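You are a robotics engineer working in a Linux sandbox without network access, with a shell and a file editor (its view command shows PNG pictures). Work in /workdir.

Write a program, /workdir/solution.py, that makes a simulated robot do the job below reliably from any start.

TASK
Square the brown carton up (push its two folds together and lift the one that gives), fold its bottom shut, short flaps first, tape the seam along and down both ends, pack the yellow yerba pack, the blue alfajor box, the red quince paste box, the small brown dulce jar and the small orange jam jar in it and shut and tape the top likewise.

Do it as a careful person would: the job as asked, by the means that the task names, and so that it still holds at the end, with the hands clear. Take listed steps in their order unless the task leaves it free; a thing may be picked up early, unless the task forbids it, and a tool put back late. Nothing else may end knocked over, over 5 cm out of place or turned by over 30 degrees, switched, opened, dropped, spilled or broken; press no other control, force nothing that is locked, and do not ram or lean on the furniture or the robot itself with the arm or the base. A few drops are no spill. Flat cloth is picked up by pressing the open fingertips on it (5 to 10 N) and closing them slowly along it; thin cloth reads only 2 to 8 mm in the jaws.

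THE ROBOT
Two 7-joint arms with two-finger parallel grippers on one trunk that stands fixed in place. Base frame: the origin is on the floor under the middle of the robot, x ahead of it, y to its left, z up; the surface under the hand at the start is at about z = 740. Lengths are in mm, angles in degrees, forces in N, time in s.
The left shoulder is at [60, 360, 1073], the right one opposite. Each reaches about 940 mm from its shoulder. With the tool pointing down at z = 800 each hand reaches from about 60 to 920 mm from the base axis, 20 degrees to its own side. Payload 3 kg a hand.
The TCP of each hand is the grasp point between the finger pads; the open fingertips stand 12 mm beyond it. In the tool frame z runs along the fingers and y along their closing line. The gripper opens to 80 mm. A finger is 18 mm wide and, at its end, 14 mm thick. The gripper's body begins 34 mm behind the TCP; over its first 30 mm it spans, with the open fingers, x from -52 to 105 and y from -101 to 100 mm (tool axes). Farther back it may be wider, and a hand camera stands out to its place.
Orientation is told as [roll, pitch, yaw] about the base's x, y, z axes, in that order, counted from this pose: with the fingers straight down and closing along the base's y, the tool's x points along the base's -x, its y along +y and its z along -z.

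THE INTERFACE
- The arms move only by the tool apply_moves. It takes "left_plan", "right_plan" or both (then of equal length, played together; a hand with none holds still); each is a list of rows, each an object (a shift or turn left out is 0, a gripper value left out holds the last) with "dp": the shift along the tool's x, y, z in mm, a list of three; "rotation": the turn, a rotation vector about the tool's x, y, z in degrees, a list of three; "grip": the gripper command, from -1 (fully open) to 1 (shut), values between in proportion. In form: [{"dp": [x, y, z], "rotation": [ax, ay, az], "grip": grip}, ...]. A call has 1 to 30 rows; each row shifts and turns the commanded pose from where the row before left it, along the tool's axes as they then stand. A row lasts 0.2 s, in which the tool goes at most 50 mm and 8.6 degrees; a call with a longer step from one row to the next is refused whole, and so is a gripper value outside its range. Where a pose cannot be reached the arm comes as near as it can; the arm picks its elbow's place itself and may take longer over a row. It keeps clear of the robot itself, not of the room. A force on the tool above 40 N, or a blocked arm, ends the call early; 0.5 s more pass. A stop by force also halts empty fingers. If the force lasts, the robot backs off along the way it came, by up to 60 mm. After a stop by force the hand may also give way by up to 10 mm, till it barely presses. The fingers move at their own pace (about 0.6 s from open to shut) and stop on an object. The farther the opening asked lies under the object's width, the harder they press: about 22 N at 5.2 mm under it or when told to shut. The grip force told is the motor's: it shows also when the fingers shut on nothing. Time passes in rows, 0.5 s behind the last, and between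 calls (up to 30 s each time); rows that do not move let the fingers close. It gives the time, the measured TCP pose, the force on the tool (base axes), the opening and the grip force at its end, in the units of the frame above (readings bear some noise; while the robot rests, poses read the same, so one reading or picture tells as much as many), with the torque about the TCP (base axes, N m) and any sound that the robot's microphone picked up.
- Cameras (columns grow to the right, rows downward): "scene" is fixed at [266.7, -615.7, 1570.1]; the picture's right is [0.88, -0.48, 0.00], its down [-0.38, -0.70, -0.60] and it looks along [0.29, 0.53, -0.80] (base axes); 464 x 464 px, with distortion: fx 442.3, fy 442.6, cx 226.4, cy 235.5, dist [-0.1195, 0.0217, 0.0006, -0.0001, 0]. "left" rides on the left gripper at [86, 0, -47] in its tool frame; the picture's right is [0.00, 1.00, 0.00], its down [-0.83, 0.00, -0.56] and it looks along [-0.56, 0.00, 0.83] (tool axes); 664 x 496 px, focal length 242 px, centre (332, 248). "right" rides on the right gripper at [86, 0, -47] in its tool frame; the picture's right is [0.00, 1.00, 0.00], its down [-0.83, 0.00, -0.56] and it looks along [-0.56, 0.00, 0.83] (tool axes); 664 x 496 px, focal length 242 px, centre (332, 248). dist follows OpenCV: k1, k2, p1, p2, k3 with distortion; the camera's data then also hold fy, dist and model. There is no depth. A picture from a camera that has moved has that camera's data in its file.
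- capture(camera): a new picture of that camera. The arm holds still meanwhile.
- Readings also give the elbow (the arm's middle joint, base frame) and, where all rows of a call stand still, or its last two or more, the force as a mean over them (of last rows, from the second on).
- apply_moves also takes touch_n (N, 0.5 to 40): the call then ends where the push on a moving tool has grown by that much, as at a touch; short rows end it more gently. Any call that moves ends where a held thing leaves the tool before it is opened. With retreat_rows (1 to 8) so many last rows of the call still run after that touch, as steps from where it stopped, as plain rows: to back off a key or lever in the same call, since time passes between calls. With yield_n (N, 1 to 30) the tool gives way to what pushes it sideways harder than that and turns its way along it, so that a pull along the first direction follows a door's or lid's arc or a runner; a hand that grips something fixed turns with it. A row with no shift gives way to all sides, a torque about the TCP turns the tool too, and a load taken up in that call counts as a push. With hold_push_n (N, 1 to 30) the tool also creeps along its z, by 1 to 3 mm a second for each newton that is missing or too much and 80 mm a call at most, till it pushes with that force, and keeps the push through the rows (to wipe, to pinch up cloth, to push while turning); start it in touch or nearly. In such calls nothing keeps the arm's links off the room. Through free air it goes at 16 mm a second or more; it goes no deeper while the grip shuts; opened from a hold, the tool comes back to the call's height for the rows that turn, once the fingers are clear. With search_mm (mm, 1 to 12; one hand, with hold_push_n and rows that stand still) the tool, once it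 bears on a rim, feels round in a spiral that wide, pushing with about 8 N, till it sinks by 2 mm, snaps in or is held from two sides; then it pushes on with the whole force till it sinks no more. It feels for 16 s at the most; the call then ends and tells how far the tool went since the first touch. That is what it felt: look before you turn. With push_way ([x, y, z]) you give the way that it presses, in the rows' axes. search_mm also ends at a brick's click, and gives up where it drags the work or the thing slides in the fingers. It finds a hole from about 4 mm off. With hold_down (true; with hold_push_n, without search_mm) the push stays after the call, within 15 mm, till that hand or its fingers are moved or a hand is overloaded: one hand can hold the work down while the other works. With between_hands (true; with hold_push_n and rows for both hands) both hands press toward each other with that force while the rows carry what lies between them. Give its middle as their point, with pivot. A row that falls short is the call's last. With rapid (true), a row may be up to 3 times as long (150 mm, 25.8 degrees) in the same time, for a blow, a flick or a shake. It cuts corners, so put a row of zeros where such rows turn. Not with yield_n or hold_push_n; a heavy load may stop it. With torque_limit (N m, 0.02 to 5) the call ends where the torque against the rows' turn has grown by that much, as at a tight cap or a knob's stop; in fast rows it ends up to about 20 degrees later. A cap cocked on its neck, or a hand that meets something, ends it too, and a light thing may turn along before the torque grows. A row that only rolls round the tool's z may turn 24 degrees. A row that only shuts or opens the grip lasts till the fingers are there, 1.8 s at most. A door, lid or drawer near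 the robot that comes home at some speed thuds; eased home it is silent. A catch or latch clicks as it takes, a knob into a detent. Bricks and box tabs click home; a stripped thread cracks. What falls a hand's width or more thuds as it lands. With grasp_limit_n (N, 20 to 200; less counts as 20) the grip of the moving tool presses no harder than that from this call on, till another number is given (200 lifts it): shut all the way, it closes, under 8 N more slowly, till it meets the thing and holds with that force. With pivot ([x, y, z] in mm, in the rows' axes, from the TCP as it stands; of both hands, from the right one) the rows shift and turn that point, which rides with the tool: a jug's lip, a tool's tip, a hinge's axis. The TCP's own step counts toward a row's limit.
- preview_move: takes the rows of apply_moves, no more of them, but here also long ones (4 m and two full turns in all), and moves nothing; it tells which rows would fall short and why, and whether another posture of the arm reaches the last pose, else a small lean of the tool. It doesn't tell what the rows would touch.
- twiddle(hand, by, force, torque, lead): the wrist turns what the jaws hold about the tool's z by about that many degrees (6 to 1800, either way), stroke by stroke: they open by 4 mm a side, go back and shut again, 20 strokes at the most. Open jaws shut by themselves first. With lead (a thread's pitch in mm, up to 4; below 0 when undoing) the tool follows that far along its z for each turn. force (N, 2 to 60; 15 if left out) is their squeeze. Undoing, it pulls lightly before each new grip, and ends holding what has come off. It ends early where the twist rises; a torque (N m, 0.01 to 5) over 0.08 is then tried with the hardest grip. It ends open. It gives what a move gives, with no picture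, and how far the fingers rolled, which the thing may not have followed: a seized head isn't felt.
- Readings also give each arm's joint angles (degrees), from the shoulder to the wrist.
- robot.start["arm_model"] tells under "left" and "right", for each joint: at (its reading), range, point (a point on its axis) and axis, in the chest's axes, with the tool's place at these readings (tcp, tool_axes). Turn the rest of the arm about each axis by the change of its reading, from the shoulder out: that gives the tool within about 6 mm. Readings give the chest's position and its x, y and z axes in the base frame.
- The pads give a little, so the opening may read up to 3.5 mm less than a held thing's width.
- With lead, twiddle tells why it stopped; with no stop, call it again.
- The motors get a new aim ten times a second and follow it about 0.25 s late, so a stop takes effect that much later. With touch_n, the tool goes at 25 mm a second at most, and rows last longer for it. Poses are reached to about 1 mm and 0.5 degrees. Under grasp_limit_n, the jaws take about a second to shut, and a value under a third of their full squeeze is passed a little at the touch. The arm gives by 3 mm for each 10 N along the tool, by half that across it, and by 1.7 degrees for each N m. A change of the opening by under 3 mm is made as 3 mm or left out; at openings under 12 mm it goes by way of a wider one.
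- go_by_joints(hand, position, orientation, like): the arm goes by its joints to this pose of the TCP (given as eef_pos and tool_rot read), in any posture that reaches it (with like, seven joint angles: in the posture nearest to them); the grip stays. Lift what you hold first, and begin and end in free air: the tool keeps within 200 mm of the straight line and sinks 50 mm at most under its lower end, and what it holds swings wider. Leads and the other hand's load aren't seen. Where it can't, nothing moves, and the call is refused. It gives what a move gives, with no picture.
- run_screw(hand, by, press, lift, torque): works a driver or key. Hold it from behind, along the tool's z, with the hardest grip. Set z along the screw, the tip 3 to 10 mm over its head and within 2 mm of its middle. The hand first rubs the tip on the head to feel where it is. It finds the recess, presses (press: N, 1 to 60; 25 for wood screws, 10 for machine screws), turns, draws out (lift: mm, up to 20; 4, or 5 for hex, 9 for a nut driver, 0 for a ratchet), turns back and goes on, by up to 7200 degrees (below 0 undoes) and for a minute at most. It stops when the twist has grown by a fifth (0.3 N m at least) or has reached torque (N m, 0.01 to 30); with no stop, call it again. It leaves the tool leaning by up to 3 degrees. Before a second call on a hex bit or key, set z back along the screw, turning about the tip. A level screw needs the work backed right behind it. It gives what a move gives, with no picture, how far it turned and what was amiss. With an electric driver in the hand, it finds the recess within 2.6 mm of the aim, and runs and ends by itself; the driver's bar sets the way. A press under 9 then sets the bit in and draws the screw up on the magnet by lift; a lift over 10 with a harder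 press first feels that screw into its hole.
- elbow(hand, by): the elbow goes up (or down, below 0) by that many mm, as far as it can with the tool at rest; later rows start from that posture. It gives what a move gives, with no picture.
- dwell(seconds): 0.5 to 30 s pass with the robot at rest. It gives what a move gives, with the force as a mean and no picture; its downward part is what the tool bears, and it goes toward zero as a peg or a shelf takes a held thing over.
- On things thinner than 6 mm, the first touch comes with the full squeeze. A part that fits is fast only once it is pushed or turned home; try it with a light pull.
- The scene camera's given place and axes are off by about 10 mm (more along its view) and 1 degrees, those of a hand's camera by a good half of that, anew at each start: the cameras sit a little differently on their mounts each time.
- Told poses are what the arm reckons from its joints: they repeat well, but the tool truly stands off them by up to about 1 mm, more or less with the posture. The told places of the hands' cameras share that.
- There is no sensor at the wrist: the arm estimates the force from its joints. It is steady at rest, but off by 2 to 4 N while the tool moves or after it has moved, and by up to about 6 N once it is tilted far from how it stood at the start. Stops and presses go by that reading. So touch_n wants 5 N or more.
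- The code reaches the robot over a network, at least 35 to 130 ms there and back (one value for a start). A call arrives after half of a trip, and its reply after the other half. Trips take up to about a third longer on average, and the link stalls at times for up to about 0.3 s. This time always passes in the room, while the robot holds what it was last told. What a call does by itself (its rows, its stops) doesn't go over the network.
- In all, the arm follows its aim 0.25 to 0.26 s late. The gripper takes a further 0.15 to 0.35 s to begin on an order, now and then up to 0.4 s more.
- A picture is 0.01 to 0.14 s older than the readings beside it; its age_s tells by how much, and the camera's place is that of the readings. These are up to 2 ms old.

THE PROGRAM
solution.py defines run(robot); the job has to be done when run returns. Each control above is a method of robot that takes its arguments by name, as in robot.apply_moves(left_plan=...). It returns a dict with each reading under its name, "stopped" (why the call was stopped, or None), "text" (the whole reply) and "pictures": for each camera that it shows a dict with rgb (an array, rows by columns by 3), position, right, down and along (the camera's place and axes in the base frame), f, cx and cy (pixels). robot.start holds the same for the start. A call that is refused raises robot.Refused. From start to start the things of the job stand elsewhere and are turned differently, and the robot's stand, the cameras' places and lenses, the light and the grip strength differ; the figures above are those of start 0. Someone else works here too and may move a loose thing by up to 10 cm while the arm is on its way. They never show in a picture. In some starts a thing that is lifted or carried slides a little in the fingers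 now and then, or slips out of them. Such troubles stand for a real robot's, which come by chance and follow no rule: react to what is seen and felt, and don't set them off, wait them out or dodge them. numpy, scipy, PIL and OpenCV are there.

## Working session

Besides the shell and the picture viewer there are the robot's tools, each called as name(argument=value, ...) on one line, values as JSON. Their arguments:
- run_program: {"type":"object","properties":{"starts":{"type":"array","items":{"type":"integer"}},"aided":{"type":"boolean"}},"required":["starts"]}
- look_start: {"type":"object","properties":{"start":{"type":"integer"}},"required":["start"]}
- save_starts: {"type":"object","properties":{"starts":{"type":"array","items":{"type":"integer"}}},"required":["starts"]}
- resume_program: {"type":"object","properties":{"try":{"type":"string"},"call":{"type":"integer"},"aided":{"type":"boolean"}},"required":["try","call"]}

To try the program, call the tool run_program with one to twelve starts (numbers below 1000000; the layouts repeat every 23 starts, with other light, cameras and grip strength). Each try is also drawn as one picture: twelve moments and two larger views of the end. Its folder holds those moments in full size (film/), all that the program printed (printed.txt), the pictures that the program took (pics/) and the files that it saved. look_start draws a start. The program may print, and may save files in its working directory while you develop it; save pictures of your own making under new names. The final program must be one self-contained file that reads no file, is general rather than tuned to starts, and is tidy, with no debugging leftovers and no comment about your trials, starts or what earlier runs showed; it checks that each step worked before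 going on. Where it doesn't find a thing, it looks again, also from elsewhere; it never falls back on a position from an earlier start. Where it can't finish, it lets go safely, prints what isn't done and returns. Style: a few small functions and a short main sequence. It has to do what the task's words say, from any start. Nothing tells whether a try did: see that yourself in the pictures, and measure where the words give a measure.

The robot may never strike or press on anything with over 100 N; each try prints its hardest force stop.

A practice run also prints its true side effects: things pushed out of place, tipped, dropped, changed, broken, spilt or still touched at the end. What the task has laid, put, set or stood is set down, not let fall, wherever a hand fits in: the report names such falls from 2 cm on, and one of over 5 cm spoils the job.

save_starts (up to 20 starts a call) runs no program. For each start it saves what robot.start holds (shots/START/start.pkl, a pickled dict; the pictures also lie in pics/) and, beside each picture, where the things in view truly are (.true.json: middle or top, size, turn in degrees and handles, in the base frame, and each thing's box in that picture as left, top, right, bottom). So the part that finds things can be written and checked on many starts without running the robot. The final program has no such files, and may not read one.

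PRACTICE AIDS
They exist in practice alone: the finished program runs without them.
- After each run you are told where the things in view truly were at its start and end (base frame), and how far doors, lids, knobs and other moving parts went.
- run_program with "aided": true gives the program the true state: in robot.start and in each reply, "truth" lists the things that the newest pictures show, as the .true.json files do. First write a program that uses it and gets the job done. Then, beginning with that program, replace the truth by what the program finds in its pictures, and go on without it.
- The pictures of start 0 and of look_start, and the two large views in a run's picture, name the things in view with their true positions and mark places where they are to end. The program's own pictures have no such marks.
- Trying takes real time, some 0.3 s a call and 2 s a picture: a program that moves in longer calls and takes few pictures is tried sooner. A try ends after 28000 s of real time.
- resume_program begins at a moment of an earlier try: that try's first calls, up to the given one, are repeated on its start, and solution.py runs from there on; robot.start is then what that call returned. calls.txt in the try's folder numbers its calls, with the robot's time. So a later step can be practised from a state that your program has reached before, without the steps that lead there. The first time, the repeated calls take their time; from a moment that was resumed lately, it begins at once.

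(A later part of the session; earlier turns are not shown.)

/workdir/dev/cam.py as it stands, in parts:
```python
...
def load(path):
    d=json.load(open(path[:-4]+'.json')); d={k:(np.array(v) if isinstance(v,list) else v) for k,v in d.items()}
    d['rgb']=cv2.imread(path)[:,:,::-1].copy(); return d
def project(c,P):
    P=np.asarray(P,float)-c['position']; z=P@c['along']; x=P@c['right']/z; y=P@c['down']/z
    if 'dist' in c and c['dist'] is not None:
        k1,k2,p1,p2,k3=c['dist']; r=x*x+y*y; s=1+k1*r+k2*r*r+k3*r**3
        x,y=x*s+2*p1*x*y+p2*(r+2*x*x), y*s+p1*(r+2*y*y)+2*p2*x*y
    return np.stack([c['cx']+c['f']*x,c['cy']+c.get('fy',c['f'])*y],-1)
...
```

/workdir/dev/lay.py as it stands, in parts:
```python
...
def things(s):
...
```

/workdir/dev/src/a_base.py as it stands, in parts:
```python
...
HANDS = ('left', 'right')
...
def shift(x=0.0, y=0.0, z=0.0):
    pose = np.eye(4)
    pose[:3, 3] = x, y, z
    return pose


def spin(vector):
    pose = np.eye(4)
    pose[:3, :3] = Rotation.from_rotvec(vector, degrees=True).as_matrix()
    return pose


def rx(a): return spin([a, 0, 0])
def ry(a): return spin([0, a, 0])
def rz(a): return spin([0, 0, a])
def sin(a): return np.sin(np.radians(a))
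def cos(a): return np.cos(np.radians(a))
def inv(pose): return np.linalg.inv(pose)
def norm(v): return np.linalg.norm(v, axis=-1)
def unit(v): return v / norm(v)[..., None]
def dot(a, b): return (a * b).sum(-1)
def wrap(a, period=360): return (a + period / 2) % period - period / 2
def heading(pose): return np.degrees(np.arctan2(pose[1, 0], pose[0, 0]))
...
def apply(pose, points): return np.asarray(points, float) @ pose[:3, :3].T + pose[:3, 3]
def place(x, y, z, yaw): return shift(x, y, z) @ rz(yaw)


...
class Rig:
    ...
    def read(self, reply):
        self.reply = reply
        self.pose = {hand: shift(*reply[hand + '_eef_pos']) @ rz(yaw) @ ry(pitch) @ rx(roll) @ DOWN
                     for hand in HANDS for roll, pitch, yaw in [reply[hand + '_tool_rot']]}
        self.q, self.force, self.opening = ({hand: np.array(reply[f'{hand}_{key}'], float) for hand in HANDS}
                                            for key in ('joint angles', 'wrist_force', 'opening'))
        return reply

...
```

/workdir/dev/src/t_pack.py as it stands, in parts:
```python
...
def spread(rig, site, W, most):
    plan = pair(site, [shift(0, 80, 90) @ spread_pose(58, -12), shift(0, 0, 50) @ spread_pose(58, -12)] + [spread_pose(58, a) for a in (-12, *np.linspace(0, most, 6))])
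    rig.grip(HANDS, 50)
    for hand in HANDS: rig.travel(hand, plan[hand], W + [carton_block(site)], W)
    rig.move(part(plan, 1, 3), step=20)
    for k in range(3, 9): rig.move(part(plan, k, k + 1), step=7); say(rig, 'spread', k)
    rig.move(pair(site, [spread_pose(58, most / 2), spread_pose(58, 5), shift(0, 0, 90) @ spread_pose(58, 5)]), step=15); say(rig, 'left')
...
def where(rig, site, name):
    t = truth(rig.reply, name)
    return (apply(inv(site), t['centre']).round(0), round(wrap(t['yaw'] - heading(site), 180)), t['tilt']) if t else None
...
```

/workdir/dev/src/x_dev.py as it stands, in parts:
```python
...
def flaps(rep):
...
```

View /workdir/dev/a.png

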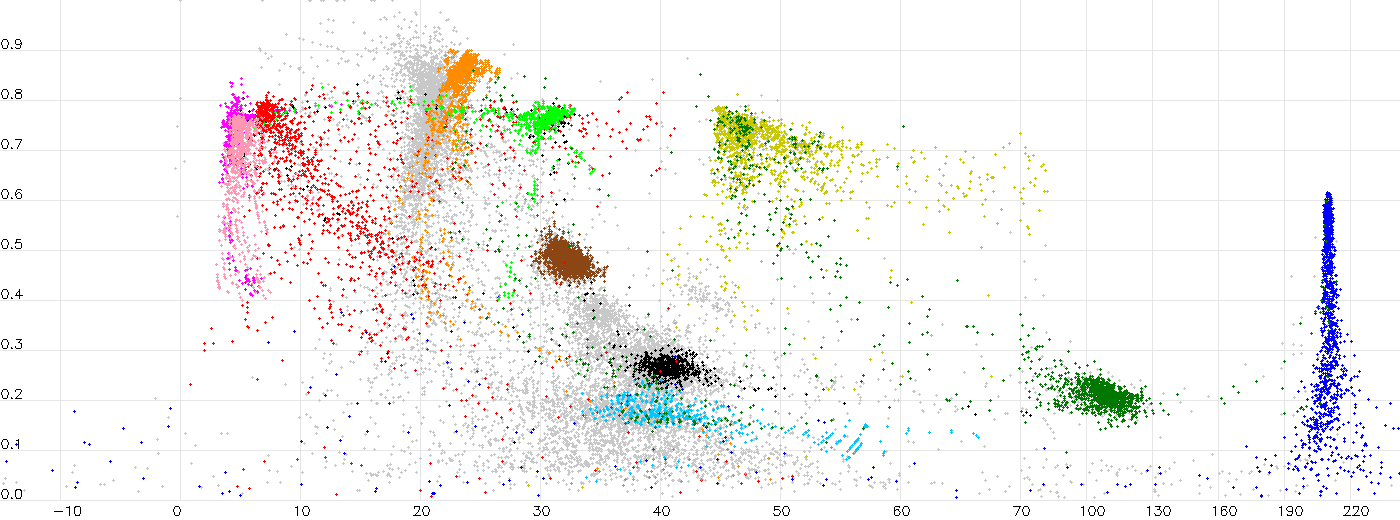

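```bash
cd /workdir/dev; cat > src/b_cam.py <<'E'


# ---------------------------------------------------------------- pictures

TABLE = 740.0
UNSEEN = 0.4                        # the likeness given to what a picture does not show
# hue, saturation and least brightness, once the table's colour is balanced
COLOURS = {'card': (25, 39, 0.38, 0.65, 0.1), 'tape': (23, 37, 0.65, 1.1, 0.15), 'red': (-15, 14, 0.35, 1.1, 0.12),
           'orange': (16, 28, 0.55, 1.1, 0.38), 'yellow': (41, 75, 0.45, 1.1, 0.12), 'green': (72, 160, 0.1, 0.6, 0.08),
           'blue': (185, 240, 0.14, 1.1, 0.1), 'white': (-999, 999, -1, 0.225, 0.45), 'pale': (20, 90, -1, 0.6, 0.35)}


def box(xs, ys, zs):
    return np.array([(x, y, z) for x in xs for y in ys for z in zs], float)


def drum(x, y, radius, zs):
    return np.array([(x + radius * cos(a), y + radius * sin(a), z) for a in range(0, 360, 15) for z in zs])


def pick(image, spots, outside=UNSEEN):
    """The image's values at these pixel positions."""
    flat = spots.reshape(-1, 2).astype(np.float32)
    rows = np.resize(flat, (len(flat) // 1000 + 1, 1000, 2))
    values = cv2.remap(image, rows, None, cv2.INTER_LINEAR, borderValue=outside)
    return values.reshape(-1, *image.shape[2:])[:len(flat)].reshape(spots.shape[:-1] + image.shape[2:])


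class Camera:
    """What is known about a hand camera: the error of its mount and its colour balance."""

    def __init__(self):
        self.mount, self.gain = np.eye(4), np.ones(3)


class View:
    """A picture from a hand camera."""

    def __init__(self, camera, picture):
        self.camera, self.rgb = camera, np.asarray(picture['rgb'], np.uint8)
        self.focal, self.centre = picture['f'], np.array([picture['cx'], picture['cy']]) - 0.5
        self.told = shift(*picture['position'])
        self.told[:3, :3] = np.column_stack([picture['right'], picture['down'], picture['along']])
        self.smooth = cv2.GaussianBlur(self.rgb.astype(np.float32) / 255, (0, 0), 0.8)
        self.hidden = np.zeros(self.rgb.shape[:2], np.uint8)

    @property
    def pose(self):
        return self.told @ self.camera.mount

    def project(self, points):
        pose = self.pose
        p = (points - pose[:3, 3]) @ pose[:3, :3]
        return self.centre + self.focal * p[..., :2] / np.maximum(p[..., 2:], 5)

    def cover(self, parts):
        """The pixels that these convex parts cover."""
        mask = np.zeros_like(self.hidden)
        for points in parts:
            cv2.fillConvexPoly(mask, cv2.convexHull((8 * self.project(points)).clip(-1e5, 1e5).astype(np.int32)), 1, shift=3)
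        return mask

    def likeness(self, colour):
        """How much each pixel has this colour, from 0 to 1."""
        hue, saturation, value = cv2.split(cv2.cvtColor(self.smooth * self.camera.gain.astype(np.float32), cv2.COLOR_RGB2HSV))
        hue, (h0, h1, s0, s1, v0) = wrap(hue - 120) + 120, COLOURS[colour]
        margin = np.minimum.reduce([(hue - h0) / 4, (h1 - hue) / 4, (saturation - s0) / 0.06, (s1 - saturation) / 0.06,
                                    (value - v0) / 0.08])
        return np.where(self.hidden, UNSEEN, np.clip(0.5 + margin, 0, 1)).astype(np.float32)

    def features(self):
        keys, codes = cv2.SIFT_create(1500, contrastThreshold=0.015, enable_precise_upscale=True).detectAndCompute(
            cv2.cvtColor(self.rgb, cv2.COLOR_RGB2GRAY), 1 - self.hidden)
        spots = (np.array([k.pt for k in keys]) - self.centre) / self.focal
        return np.column_stack([spots, np.ones(len(spots))]), np.sqrt(codes / codes.sum(1, keepdims=True))


def ray_miss(a, rays_a, b, rays_b):
    """By how much (about pixels) the rays of two cameras miss each other."""
    between = inv(a) @ b
    essential = np.cross(between[:3, 3], between[:3, :3].T).T
    line_a, line_b = rays_b @ essential.T, rays_a @ essential
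    return 240 * dot(rays_a, line_a) / np.hypot(norm(line_a[..., :2]), norm(line_b[..., :2]))


def calibrate(views, cameras):
    """Finds how the cameras really sit, from spots that the views share, and balances their colours on the table."""
    def residuals(x):
        for camera, error in zip(cameras, x.reshape(-1, 6)):
            camera.mount = shift(*error[:3]) @ spin(error[3:] / 10)
        return np.concatenate([ray_miss(a.pose, p, b.pose, q) for a, p, b, q in matches] + [x / 15])

    found, x = [view.features() for view in views], np.zeros(6 * len(cameras))
    for gate, scale in ((14, 2), (4, 0.7), (1.5, 0.4)):
        matches = []
        for i, j in zip(*np.triu_indices(len(views), 1)):
            (p, codes_p), (q, codes_q) = found[i], found[j]
            unlike = np.sqrt(np.maximum(2 - 2 * codes_p @ codes_q.T, 0))
            unlike[np.abs(ray_miss(views[i].pose, p[:, None], views[j].pose, q[None])) > gate] = 2
            best, (first, second) = unlike.argmin(1), np.partition(unlike, 1, 1)[:, :2].T
            good = (first < 0.45) & (first < 0.75 * second) & (unlike.argmin(0)[best] == np.arange(len(p)))
            matches.append((views[i], p[good], views[j], q[best[good]]))
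        x = least_squares(residuals, x, loss='cauchy', f_scale=scale).x
    residuals(x)
    top = box(range(300, 1000, 10), range(-750, 350, 10), [TABLE])
    for camera in cameras:
        rgb = np.vstack([pick(view.smooth, view.project(top), 0) for view in views if view.camera is camera])
        rgb = rgb[(rgb.min(1) > 0.25) & (rgb.max(1) < 0.94)]
        tint = rgb / rgb[:, 1:2]
        camera.gain = [1.1, 1, 0.8] / np.median(tint[(np.abs(tint - [1.1, 1, 0.8]) < 0.1).all(1)], 0)


def search(views, maps, parts, poses, spread):
    """The place (x, y, yaw) near one of these where the parts cover most of their colour, and their rims least."""
    rng = np.random.default_rng(0)
    inner, outer = [], []
    for points in parts:
        middle, (a, b) = points.mean(0), rng.choice(points, (2, 120 // len(parts)))
        inner += list(middle + 0.9 * (a + (b - a) * rng.random((len(a), 1)) - middle))
        upper = points[points[:, 2] >= middle[2]]
        outer += list(upper + 9 * unit((upper - middle) * [1, 1, 0]))
    points = np.array(inner + outer)
    weights = np.array([1 / len(inner)] * len(inner) + [-0.4 / len(outer)] * len(outer))
    for size in 0.65 ** np.arange(int(np.log(spread[0]) / 0.43) + 1):
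        if len(poses) < 100:
            poses = np.vstack([poses, np.repeat(poses, 360 // len(poses), 0) + size * rng.normal(0, spread, (360, 3))])
        turned = (points[:, 0] + 1j * points[:, 1]) * np.exp(1j * np.radians(poses[:, 2:]))
        placed = np.stack([turned.real + poses[:, :1], turned.imag + poses[:, 1:2], 0 * turned.real + points[:, 2] + TABLE], -1)
        merit = sum(pick(likeness, view.project(placed)) for view, likeness in zip(views, maps)) @ weights
        poses = poses[np.argsort(-merit)[:12]]
    return poses[0]


def outline(view, likeness, parts, reach):
    """Spots along the parts' outline: their two corners, share and normal, and where the picture has that edge."""
    rows, first = [], 0
    for points in parts:
        uv = view.project(points)
        hull = cv2.convexHull(uv.astype(np.float32), returnPoints=False).ravel()
        for i, j in zip(hull, np.roll(hull, -1)):
            n = min(int(norm(uv[j] - uv[i]) / 5) + 1, 40)
            rows += [(first + i, first + j, (k + 0.5) / n) for k in range(n) if norm(uv[j] - uv[i]) > 0.5]
        first += len(points)
    (i, j), share, corners = np.array(rows)[:, :2].T.astype(int), np.array(rows)[:, 2:], np.vstack(parts)
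    spots = view.project(corners[i] + (corners[j] - corners[i]) * share)
    normal = unit(view.project(corners[j]) - view.project(corners[i]))[:, ::-1] * [1, -1]
    steps = np.arange(-reach - 2, reach + 2.1, 0.25)
    line = spots[:, None] + steps[:, None] * normal[:, None]
    free = (pick(view.cover(parts), spots + 3 * normal, 1) == 0) & (pick(view.hidden, line, 1).max(1) == 0)
    colour, rgb = pick(likeness, line), pick(view.smooth, line)
    drop = colour[:, :-16] - colour[:, 16:]
    best = (drop * norm(rgb[:, 11:-5] - rgb[:, 5:-11])).argmax(1)
    offset = np.where(drop[np.arange(len(best)), best] > 0.35, steps[best + 8], np.nan)
    return [a[free] for a in (i, j, share, normal, dot(spots, normal) + offset)]


def fit(views, maps, model, state):
    """Fits a model's place (x, y, yaw) and shape to its outline. Also gives the share of the outline that agrees."""
    def parts(x): return [apply(place(*x[:2], TABLE, x[2]), points) for points in model(*x[3:])]

    def misses(x):
        corners = np.vstack(parts(x))
        return np.concatenate([dot(view.project(corners[i] + (corners[j] - corners[i]) * share), normal) - edge
                               for view, (i, j, share, normal, edge) in zip(views, outlines)])

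    for reach, scale in ((12, 3), (8, 1.5), (4, 0.8), (3, 0.6)):
        outlines, start = [outline(view, likeness, parts(state), reach) for view, likeness in zip(views, maps)], state
        state = least_squares(lambda x: np.append(np.nan_to_num(misses(x)), (x - start) / 8), start, loss='cauchy', f_scale=scale).x
    return state, (np.abs(misses(state)) < 2).sum() / max(len(misses(state)), 30)


def locate(views, colour, model, guess=None, shape=(), area=None):
    """Finds a thing near a guess or anywhere among the area's (x, y): its pose, its shape and how well it fits."""
    maps, parts = [view.likeness(colour) for view in views], model(*shape)
    if guess is None:
        rng, height = np.random.default_rng(0), TABLE + parts[0][:, 2].mean()
        chance = sum(pick(likeness, view.project(np.insert(area, 2, height, 1))) for view, likeness in zip(views, maps)) ** 4
        poses = np.column_stack([rng.choice(area, 2500, p=chance / chance.sum(dtype=float)), rng.uniform(-180, 180, 2500)])
    else:
        poses = np.array([[*guess[:2, 3], heading(guess)]])
    state, quality = fit(views, maps, model, np.append(search(views, maps, parts, poses, (40, 40, 20)), shape))
    return place(*state[:2], TABLE, state[2]), state[3:], quality
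E
cat > src/c_things.py <<'E'


# ---------------------------------------------------------------- the things, as convex parts above the table

GOODS = {'yerba pack': ('yellow', (115, 55, 60)), 'alfajor box': ('blue', (110, 52, 52)), 'quince box': ('red', (75, 32, 45)),
         'dulce jar': ('white', (51, 51, 68)), 'jam jar': ('orange', (51, 51, 68))}


def good_model(name, base=5):
    length, width, height = GOODS[name][1]
    if length == width:
        return lambda: [drum(0, 0, width / 2, (base + height - 8, base + height))]
    return lambda: [box((-length / 2, length / 2), (-width / 2, width / 2), (base, base + height))]


def gun_model(): return [box((-153, -27), (-26, -8), (18, 40)), drum(35, 9, 37, (57, 58))]
def tray_model(): return [np.vstack([drum(x, y, 15, (0, 12))[::2] + [0, 0, z] for x in (-85, 85) for y in (-135, 135) for z in (0, 12)])]
def leaflet_model(): return [apply(ry(36), box((0, 2), (-210, 210), (0, 328)))]


def flat_model():
    def sheet(half, inset): return np.vstack([box((-half, half), [120 - inset], (0, 7)), box((-half, half), [inset - 280], (5.6, 12.6))])
    return [sheet(130.5, 3), sheet(50.5, 0)]
E
cat > p0.py <<'E'
import sys,json,glob,time,pickle,numpy as np,cv2
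SRC='/workdir/dev/src/'
for f in ('a_base','b_cam','c_things'): exec(open(SRC+f+'.py').read())
np.set_printoptions(suppress=True,precision=1,linewidth=200)
from cam import load
from lay import things
def layout(s):
    T=things(s); T.update(json.load(open(f'/workdir/runs/034_start{s}/T.json'))); return T
LENS=np.eye(4); LENS[:3,:3]=np.array([[0,1,0],[-cos(34),0,-sin(34)],[-sin(34),0,cos(34)]]).T; LENS[:3,3]=86,0,-47
def views_of(d,cams,opening=80,pat='*'):
    V=[]
    for f in sorted(glob.glob(d+f'/pics/{pat}.png')):
        if 'scene' in f or '/000_' in f: continue
        v=View(cams[f.split('_')[-1][:-4]],load(f)); tool=v.told@inv(LENS); o=opening/2
        v.hidden=v.cover([apply(tool,np.vstack([box((-12,12),(s*(o-4),s*(o+20)),(-14,15)),box((-16,22),(s*(o-4),s*(o+50)),[-40])])) for s in (-1,1)]+[apply(tool,box((-20,22),(-100,100),(-36,-34)))])
        V.append(v)
    return V
NAMES={'yerba pack':'yellow yerba pack','alfajor box':'blue alfajor box','quince box':'red quince paste box','dulce jar':'small brown dulce jar','jam jar':'small orange jam jar'}
def draw(v,parts,im=None,col=(0,255,255)):
    im=v.rgb.copy() if im is None else im
    for p in parts: cv2.polylines(im,[cv2.convexHull((8*v.project(p)).clip(-1e5,1e5).astype(np.int32))],True,col,1,cv2.LINE_AA,3)
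    return im
E
cat > p1.py <<'E'
from p0 import *
M={}
for s in range(12):
    cams={h:Camera() for h in HANDS}; V=views_of(f'/workdir/runs/034_start{s}',cams); calibrate(V,list(cams.values())); M[s]={h:(c.mount,c.gain) for h,c in cams.items()}
pickle.dump(M,open('mounts034.pkl','wb'))
E
cat > p4.py <<'E'
from p0 import *
M=pickle.load(open('mounts034.pkl','rb'))
for s in map(int,sys.argv[1:]):
    cams={h:Camera() for h in HANDS}
    for h in HANDS: cams[h].mount,cams[h].gain=M[s][h]
    V=views_of(f'/workdir/runs/034_start{s}',cams); T=layout(s); t0=time.time()
    lines=box(range(120,600,2),range(-700,300,20),[TABLE]).reshape(240,-1,3)
    prof=sum(pick(v.likeness('pale'),v.project(lines)) for v in V).mean(1); edge=120+2*(np.argmax(prof[6:]-prof[:-6])+3)
    area=box(range(edge-20,edge+780,6),range(-850,450,6),[0])[:,:2]; out=f'{s} e{edge}'; found=[]
    def one(name,tn,col,model,period=360,off=0):
        global out
        P,_,q=locate(V,col,model,area=area); t=T.get(tn); parts=[apply(P,p) for p in model()]; found.extend(parts)
        if name=='leaf': out+=f' | leaf {P[0,3]:.0f} {P[1,3]:.0f} {heading(P):.0f} q{q:.2f}'
        elif t:
            if name=='flat' and abs(wrap(heading(P)))>90: P=P@shift(0,-160,0)@rz(180); P,_,q=locate(V,col,model,P)
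            out+=f" | {name[:4]} {P[0,3]-t['centre'][0]:.1f} {P[1,3]-t['centre'][1]:.1f} {wrap(heading(P)-t['yaw']-off,period):.1f} q{q:.2f}"
        return parts
    def hide(parts):
        for v in V: v.hidden|=cv2.dilate(v.cover(parts),np.ones((3,3),np.uint8))
    one('leaf','','white',leaflet_model); lf=list(found)
    one('flat','brown carton','card',flat_model,360,90); one('gun','red tape gun','red',gun_model); one('tray','green parts tray','green',tray_model,180)
    for n,(c,sz) in GOODS.items(): one(n,NAMES[n],c,good_model(n),180 if sz[0]>60 else 1e-3)
    print(out,round(time.time()-t0))
    cv2.imwrite('a.png',np.vstack([np.hstack([draw(v,found+[box([edge],(-800,400),[740])],np.where(v.hidden[...,None],v.rgb//2,v.rgb)) for v in V[k:k+2]]) for k in (0,4)])[:,:,::-1])
E
python3 p1.py; python3 p4.py 0 1 2 3 4 5 6 7 8 9 10 11
```

```text
0 e298 | leaf 966 -373 124 q0.15 | flat 0.7 1.6 0.7 q0.86 | gun 0.7 3.2 1.1 q0.85 | tray -32.6 61.8 89.6 q0.41 | yerb 2.5 0.6 -1.0 q0.94 | alfa 2.8 0.2 -2.2 q0.70 | quin -316.4 -675.6 76.9 q0.32 | dulc 1.5 0.9 -0.0 q0.75 | jam  1.0 -0.8 0.0 q0.75 3
1 e496 | leaf 981 -259 -6 q0.65 | flat -0.4 1.4 0.7 q0.91 | gun 1.1 3.0 0.4 q0.80 | tray -22.7 67.1 -89.7 q0.42 | yerb -0.1 0.5 -0.1 q0.95 | alfa 0.3 0.0 0.0 q0.85 | quin -230.2 -755.8 -32.2 q0.24 | dulc -0.9 -0.4 -0.0 q0.89 | jam  -2.7 -0.4 0.0 q0.66 3
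2 e348 | leaf 805 -305 0 q0.52 | flat 0.1 0.1 0.1 q0.96 | gun 0.7 4.9 1.2 q0.71 | tray 1.8 -1.4 -0.5 q0.71 | yerb -0.1 -1.7 -0.4 q0.84 | alfa -1.5 -0.6 1.7 q0.73 | quin 1.3 -1.5 -0.7 q0.83 | dulc 1.0 -1.6 0.0 q0.91 | jam  -1.5 -0.5 -0.0 q0.67 3
3 e400 | leaf 866 -293 178 q0.22 | flat -0.4 0.1 0.5 q0.93 | gun -0.1 2.2 1.9 q0.64 | tray -0.1 0.5 0.2 q0.81 | yerb 0.3 0.7 0.2 q0.84 | alfa -0.0 0.3 -0.0 q0.83 | quin -47.3 -867.1 30.0 q0.33 | dulc 0.4 0.5 -0.0 q0.92 | jam  -2.1 0.5 0.0 q0.55 3
4 e496 | leaf 958 -334 -4 q0.66 | flat -0.6 -2.0 -0.1 q0.92 | gun -0.3 0.2 0.9 q0.73 | yerb -0.4 -0.1 1.0 q0.79 | alfa 0.2 -0.9 0.3 q0.93 | quin -193.3 -890.3 48.9 q0.36 | dulc 0.4 -1.1 -0.0 q0.97 | jam  -3.7 -0.1 0.0 q0.64 3
5 e448 | leaf 884 -287 6 q0.55 | flat 0.3 -0.8 0.2 q0.96 | gun 47.7 -22.5 100.7 q0.52 | tray 2.0 -0.9 0.5 q0.75 | yerb 0.6 -1.9 0.2 q0.89 | alfa -0.9 -1.7 1.0 q0.72 | quin 54.0 -789.0 88.3 q0.27 | dulc 0.3 -2.5 -0.0 q0.86 | jam  -2.1 -2.2 -0.0 q0.58 3
6 e398 | leaf 871 -47 4 q0.53 | flat 0.2 -1.7 0.4 q0.66 | gun 4.3 -0.8 1.2 q0.70 | tray 0.6 -1.1 0.1 q0.69 | yerb 1.5 -0.6 -0.2 q0.93 | alfa 0.6 -1.6 -0.3 q0.81 | quin -253.5 -742.3 -80.3 q0.45 | dulc 1.4 -1.7 -0.0 q0.69 | jam  -0.3 -0.8 0.0 q0.74 3
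7 e446 | leaf 931 -233 -7 q0.66 | flat -0.9 2.2 0.6 q0.95 | gun -1.8 3.3 1.5 q0.69 | tray 2.4 1.7 -0.8 q0.78 | yerb 0.3 1.0 -0.6 q0.90 | alfa 0.3 0.4 0.1 q0.74 | quin 63.2 -870.8 -21.3 q0.35 | dulc 1.3 0.8 -0.0 q0.99 | jam  0.0 0.8 -0.0 q0.64 3
8 e348 | leaf 791 -272 2 q0.54 | flat 0.2 -0.3 -0.3 q0.87 | gun 2.2 2.0 0.2 q0.79 | tray 1.8 0.4 -0.2 q0.75 | yerb 1.5 -0.6 0.2 q0.87 | alfa 0.8 0.1 -0.1 q0.89 | quin -209.8 -795.6 63.0 q0.42 | dulc 0.9 -0.5 -0.0 q0.84 | jam  -1.2 -2.2 0.0 q0.73 3
9 e202 | leaf 628 -243 6 q0.43 | flat 1.5 -0.8 -0.5 q0.90 | gun 2.2 2.2 0.6 q0.84 | tray 0.8 0.1 0.5 q0.74 | yerb 0.8 0.3 0.3 q0.93 | alfa 0.7 -0.6 0.3 q0.84 | quin -219.5 -753.4 -11.4 q0.23 | dulc 0.1 -0.5 -0.0 q0.95 | jam  -0.1 -1.2 -0.0 q0.71 3
10 e346 | leaf 823 -330 -10 q0.55 | flat 0.6 0.5 0.3 q0.90 | gun 1.4 4.2 0.3 q0.80 | tray 0.8 -0.4 -0.1 q0.76 | yerb 0.1 -0.4 -0.1 q0.84 | alfa 0.4 -0.7 0.0 q0.86 | quin -161.2 -898.7 21.9 q0.31 | dulc 0.2 -0.9 -0.0 q0.89 | jam  -0.1 -0.9 -0.0 q0.73 3
11 e448 | leaf 1151 -259 -175 q0.16 | flat -2.7 4.4 -0.1 q0.82 | gun 46.1 -27.1 105.7 q0.32 | tray 0.4 0.8 0.1 q0.60 | yerb -1.0 0.2 0.4 q0.76 | alfa -0.4 0.9 1.0 q0.69 | quin -151.4 -648.4 -0.7 q0.38 | dulc -1.7 1.2 0.0 q0.83 | jam  -8.1 0.1 -0.0 q0.43 3
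```

View /workdir/dev/a.png

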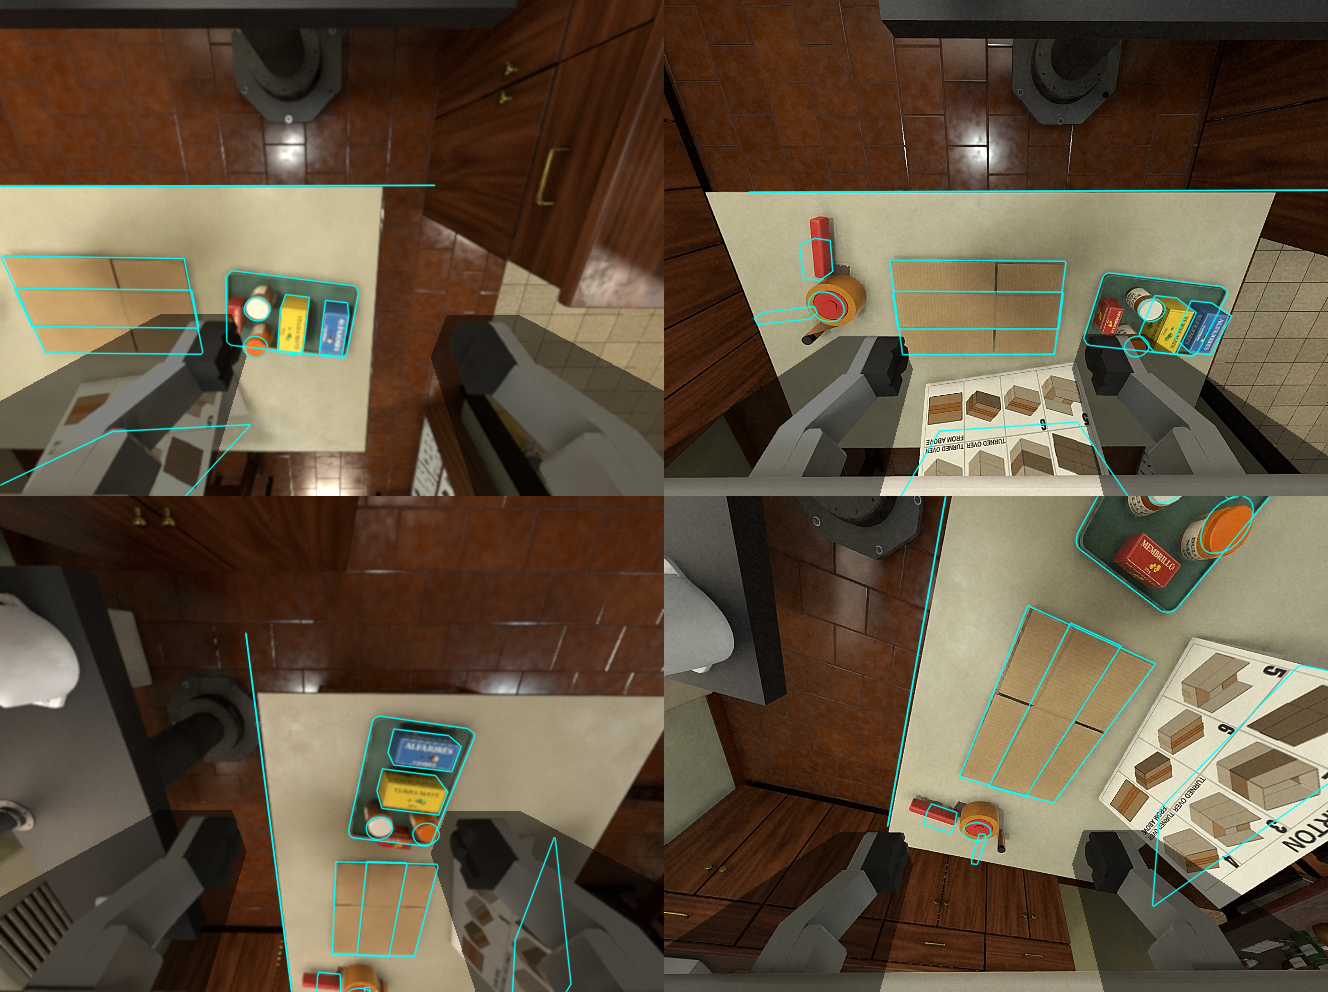

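```bash
cd /workdir/dev; python3 - <<'E'
s=open('src/b_cam.py').read()
a=s.index("def search("); b=s.index("def outline(")
s=s[:a]+'''def search(views, maps, parts, starts):
    """The place (x, y, yaw) near one of the starts where the parts cover most of their colour, and their rims least."""
    def merit(places):
        turned = (points[:, 0] + 1j * points[:, 1]) * np.exp(1j * np.radians(places[..., 2:]))
        turned += places[..., :1] + 1j * places[..., 1:2]
        placed = np.stack(np.broadcast_arrays(turned.real, turned.imag, points[:, 2] + TABLE), -1)
        return sum(pick(likeness, view.project(placed)) for view, likeness in zip(views, maps)) @ weights

    rng, inner, outer = np.random.default_rng(0), [], []
    for points in parts:
        middle, (a, b) = points.mean(0), rng.choice(points, (2, 120 // len(parts)))
        inner += list(middle + 0.9 * (a + (b - a) * rng.random((len(a), 1)) - middle))
        upper = points[points[:, 2] >= middle[2]]
        outer += list(upper + 9 * unit((upper - middle) * [1, 1, 0]))
    points = np.array(inner + outer)
    weights = np.array([1 / len(inner)] * len(inner) + [-0.3 / len(outer)] * len(outer))
    best = starts[np.argsort(-merit(starts))[:24]]
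    for size in 0.7 ** np.arange(9):
        trials = best[:, None] + size * rng.normal(0, (25, 25, 15), (len(best), 24, 3)) * (np.arange(24) > 0)[:, None]
        best = trials[np.arange(len(best)), merit(trials).argmax(1)]
    return best[merit(best).argmax()]


'''+s[b:]
a=s.index("def locate(")
s=s[:a]+'''def locate(views, colour, model, guess, area=None, shape=()):
    """Finds a thing near the guessed pose or, given an area's (x, y), anywhere: pose, shape and how well it fits."""
    maps, parts, rng = [view.likeness(colour) for view in views], model(*shape), np.random.default_rng(0)
    if area is None:
        starts = [*guess[:2, 3], heading(guess)] + rng.normal(0, (30, 30, 10), (200, 3))
    else:
        middle = np.vstack(parts).mean(0)
        chance = sum(pick(likeness, view.project(np.insert(area, 2, TABLE + middle[2], 1))) for view, likeness in zip(views, maps))
        yaws = heading(guess) + rng.uniform(-70, 70, 2500) + 180 * rng.integers(0, 2, 2500) * (np.abs(middle[:2]).max() < 1)
        spots = rng.choice(area, 2500, p=chance.astype(float) ** 6 / (chance.astype(float) ** 6).sum())
        starts = np.column_stack([spots - np.outer(cos(yaws), middle[:2]) - np.outer(sin(yaws), [-middle[1], middle[0]]), yaws])
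    state, quality = fit(views, maps, model, np.append(search(views, maps, parts, starts), shape))
    return place(*state[:2], TABLE, state[2]), state[3:], quality
'''
s=s.replace("yaws = heading(guess) + rng.uniform(-70, 70, 2500) + 180 * rng.integers(0, 2, 2500) * (np.abs(middle[:2]).max() < 1)","yaws = heading(guess) + rng.uniform(-90, 90, 2500)")
open('src/b_cam.py','w').write(s)
s=open('p0.py').read()
s=s.replace("np.vstack([box((-12,12),(s*(o-4),s*(o+20)),(-14,15)),box((-16,22),(s*(o-4),s*(o+50)),[-40])])","np.vstack([box((-11,11),(s*(o-3),s*(o+17)),[14]),box((-13,15),(s*(o-3),s*(o+30)),[-38])])").replace("box((-20,22),(-100,100),(-36,-34))","box((-20,0),(-100,100),(-36,-34))")
open('p0.py','w').write(s)
E
cat > src/c_things.py <<'E'


# ---------------------------------------------------------------- the things, as convex parts above the table

GOODS = {'yerba pack': ('yellow', 115, 55, 60), 'alfajor box': ('blue', 110, 52, 52), 'quince box': ('red', 75, 32, 45),
         'dulce jar': ('white', 51, 51, 68), 'jam jar': ('orange', 51, 51, 68)}
TRAY_FLOOR = 5


def good_parts(length, width, height):
    top = TRAY_FLOOR + height
    if length == width:
        return [drum(0, 0, width / 2, (top - 10, top))]
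    return [box((-length / 2, length / 2), (-width / 2, width / 2), (TRAY_FLOOR, top))]


def tube_parts(angle):
    """The carton on a long wall, opened by the angle; y points to the fold that stays down, x to the top flaps."""
    def walls(half, inset):
        rise = shift(0, -160 * cos(angle), 160 * sin(angle))
        frames = ((shift(0, 120, 3.5) @ rx(180), 240), (shift(0, -120, 3.5) @ rx(180 - angle), 160),
                  (rise @ shift(0, -120, 3.5), 240), (rise @ shift(0, 120, 3.5) @ rx(-angle), 160))
        return np.vstack([apply(frame, box((-half, half), (inset, length - inset), (0, 3.5))) for frame, length in frames])
    return [walls(130.5, 3), walls(50.5, 0)]


# colour, the parts that have it, and the boxes (pose, xs, ys, zs) that the arms keep clear of
THINGS = {'leaflet': ('white', [apply(ry(36), box((0, 2), (-210, 210), (0, 328)))], [(ry(36), (0, 60), (-210, 210), (0, 328))]),
          'gun': ('red', [box((-153, -27), (-26, -8), (18, 40)), drum(35, 9, 37, (57, 58))],
                  [(np.eye(4), (-153, -20), (-30, -4), (0, 45)), (np.eye(4), (-19, 89), (-45, 63), (0, 58)),
                   (np.eye(4), (80, 153), (-63, 10), (0, 58))]),
          **{name: (colour, good_parts(length, width, height),
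                    [(np.eye(4), (-length / 2, length / 2), (-width / 2, width / 2), (0, TRAY_FLOOR + height))])
             for name, (colour, length, width, height) in GOODS.items()},
          'tray': ('green', [np.vstack([drum(x, y, 15, (0, 12)) for x in (-85, 85) for y in (-135, 135)])],
                   [(np.eye(4), (-100, 100), (-150, 150), (0, 13))])}
E
cat > p4.py <<'E'
from p0 import *
M=pickle.load(open('mounts034.pkl','rb'))
NAMES.update(gun='red tape gun',tray='green parts tray')
for s in map(int,sys.argv[1:]):
    cams={h:Camera() for h in HANDS}
    for h in HANDS: cams[h].mount,cams[h].gain=M[s][h]
    V=views_of(f'/workdir/runs/034_start{s}',cams); T=layout(s); t0=time.time()
    lines=box(range(120,600,2),range(-700,300,20),[TABLE]).reshape(240,-1,3)
    prof=sum(pick(v.likeness('pale'),v.project(lines)) for v in V).mean(1); edge=120+2*(np.argmax(prof[6:]-prof[:-6])+3)
    area=box(range(edge-20,edge+780,6),range(-950,450,6),[0])[:,:2]; out=f'{s} e{edge}'
    P,sh,q=locate(V,'card',tube_parts,np.eye(4),area,(2,)); t=T['brown carton']; found=[apply(P,p) for p in tube_parts(*sh)]
    out+=f" | flat {P[0,3]-t['centre'][0]:.1f} {P[1,3]-t['centre'][1]:.1f} {wrap(heading(P)-t['yaw']-90):.1f} a{sh[0]:.1f} q{q:.2f}"
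    for n,(c,parts,bulk) in THINGS.items():
        P,_,q=locate(V,c,lambda:parts,np.eye(4),area); t=T.get(NAMES.get(n)); found+=[apply(P,p) for p in parts]
        if t: out+=f" | {n[:3]} {P[0,3]-t['centre'][0]:.1f} {P[1,3]-t['centre'][1]:.1f} "+('' if 'jar' in n else f"{wrap(heading(P)-t['yaw'],360 if n=='gun' else 180):.1f} ")+f"q{q:.2f}"
        else: out+=f' | {n[:3]} {P[0,3]:.0f} {P[1,3]:.0f} {heading(P):.0f} q{q:.2f}'
        for v in V: v.hidden|=v.cover([apply(P@f,box(*e)) for f,*e in bulk])
    print(out.replace('q0.','q'))
    cv2.imwrite('a.png',np.vstack([np.hstack([draw(v,found+[box([edge],(-800,400),[740])],np.where(v.hidden[...,None],v.rgb//2,v.rgb)) for v in V[k:k+2]]) for k in (0,4)])[:,:,::-1])
E
time python3 p4.py 0 1 3 4 5 6 9 11
```

```text
0 e298 | flat 1.1 2.4 0.3 a3.3 q93 | lea 962 -312 59 q13 | gun 0.8 3.2 1.1 q86 | yer 2.5 0.5 -1.0 q94 | alf 2.3 0.2 -1.8 q70 | qui 1.1 0.5 -0.7 q62 | dul 2.0 1.1 q73 | jam 0.4 -0.9 q66 | tra 2.4 0.8 -0.4 q97
1 e496 | flat -0.7 1.3 0.7 a2.4 q92 | lea 981 -260 -6 q58 | gun 1.1 3.0 0.4 q81 | yer -0.1 0.5 -0.1 q95 | alf 0.3 -0.2 -0.0 q86 | qui -1.8 0.9 -0.2 q56 | dul -0.6 0.1 q77 | jam -4.4 -2.1 q66 | tra 1.4 0.8 0.4 q94
3 e400 | flat -0.5 0.3 0.4 a2.5 q93 | lea 857 -309 -0 q53 | gun -0.2 2.3 1.9 q65 | yer 0.3 0.7 0.2 q84 | alf 0.0 0.5 -0.1 q83 | qui -0.9 0.6 -0.4 q57 | dul 0.7 0.5 q94 | jam -2.9 1.0 q58 | tra -0.0 0.5 0.2 q1.00
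4 e496 | flat -1.0 -1.7 -0.2 a2.9 q93 | lea 958 -334 -4 q57 | gun -0.2 0.2 0.9 q73 | yer -0.4 -0.1 0.9 q79 | alf 0.3 -0.6 0.5 q97 | qui -1.8 -1.7 0.7 q69 | dul 1.3 -1.6 q92 | jam -2.1 -3.4 q59 | tra 818 107 -25 q95
5 e448 | flat 0.1 -0.8 0.2 a2.2 q96 | lea 884 -287 6 q53 | gun -0.2 2.4 0.4 q83 | yer 0.6 -2.0 0.2 q90 | alf -1.5 -1.4 1.3 q79 | qui 0.6 -2.1 -0.1 q58 | dul 0.6 -2.0 q86 | jam -2.4 -1.8 q63 | tra 2.0 -0.8 0.4 q98
6 e398 | flat 0.3 -0.6 0.1 a4.8 q87 | lea 870 -47 4 q54 | gun 4.2 -0.8 1.3 q68 | yer 1.4 -0.6 -0.2 q91 | alf 0.5 -1.7 -0.3 q79 | qui 0.3 -0.3 -2.0 q59 | dul 1.9 -2.4 q79 | jam -0.5 -1.4 q66 | tra 0.7 -1.0 0.1 q83
9 e202 | flat 1.5 -0.5 -0.6 a2.7 q91 | lea 628 -243 6 q41 | gun 2.2 2.2 0.6 q84 | yer 0.8 0.3 0.3 q93 | alf 0.7 -0.6 0.4 q85 | qui -0.3 -0.5 -0.4 q69 | dul -0.3 -0.1 q80 | jam -0.1 -1.3 q70 | tra 0.9 0.1 0.5 q95
11 e448 | flat -1.9 3.1 0.1 a0.6 q84 | lea 937 -287 10 q59 | gun -2.7 5.4 -3.5 q47 | yer -1.1 0.2 0.3 q77 | alf -0.6 -0.1 1.8 q80 | qui -0.3 -0.8 -0.5 q58 | dul -1.9 1.1 q81 | jam -8.1 -0.3 q55 | tra 0.5 0.7 0.1 q75
real	0m31.068s
user	0m31.164s
sys	0m1.243s
```

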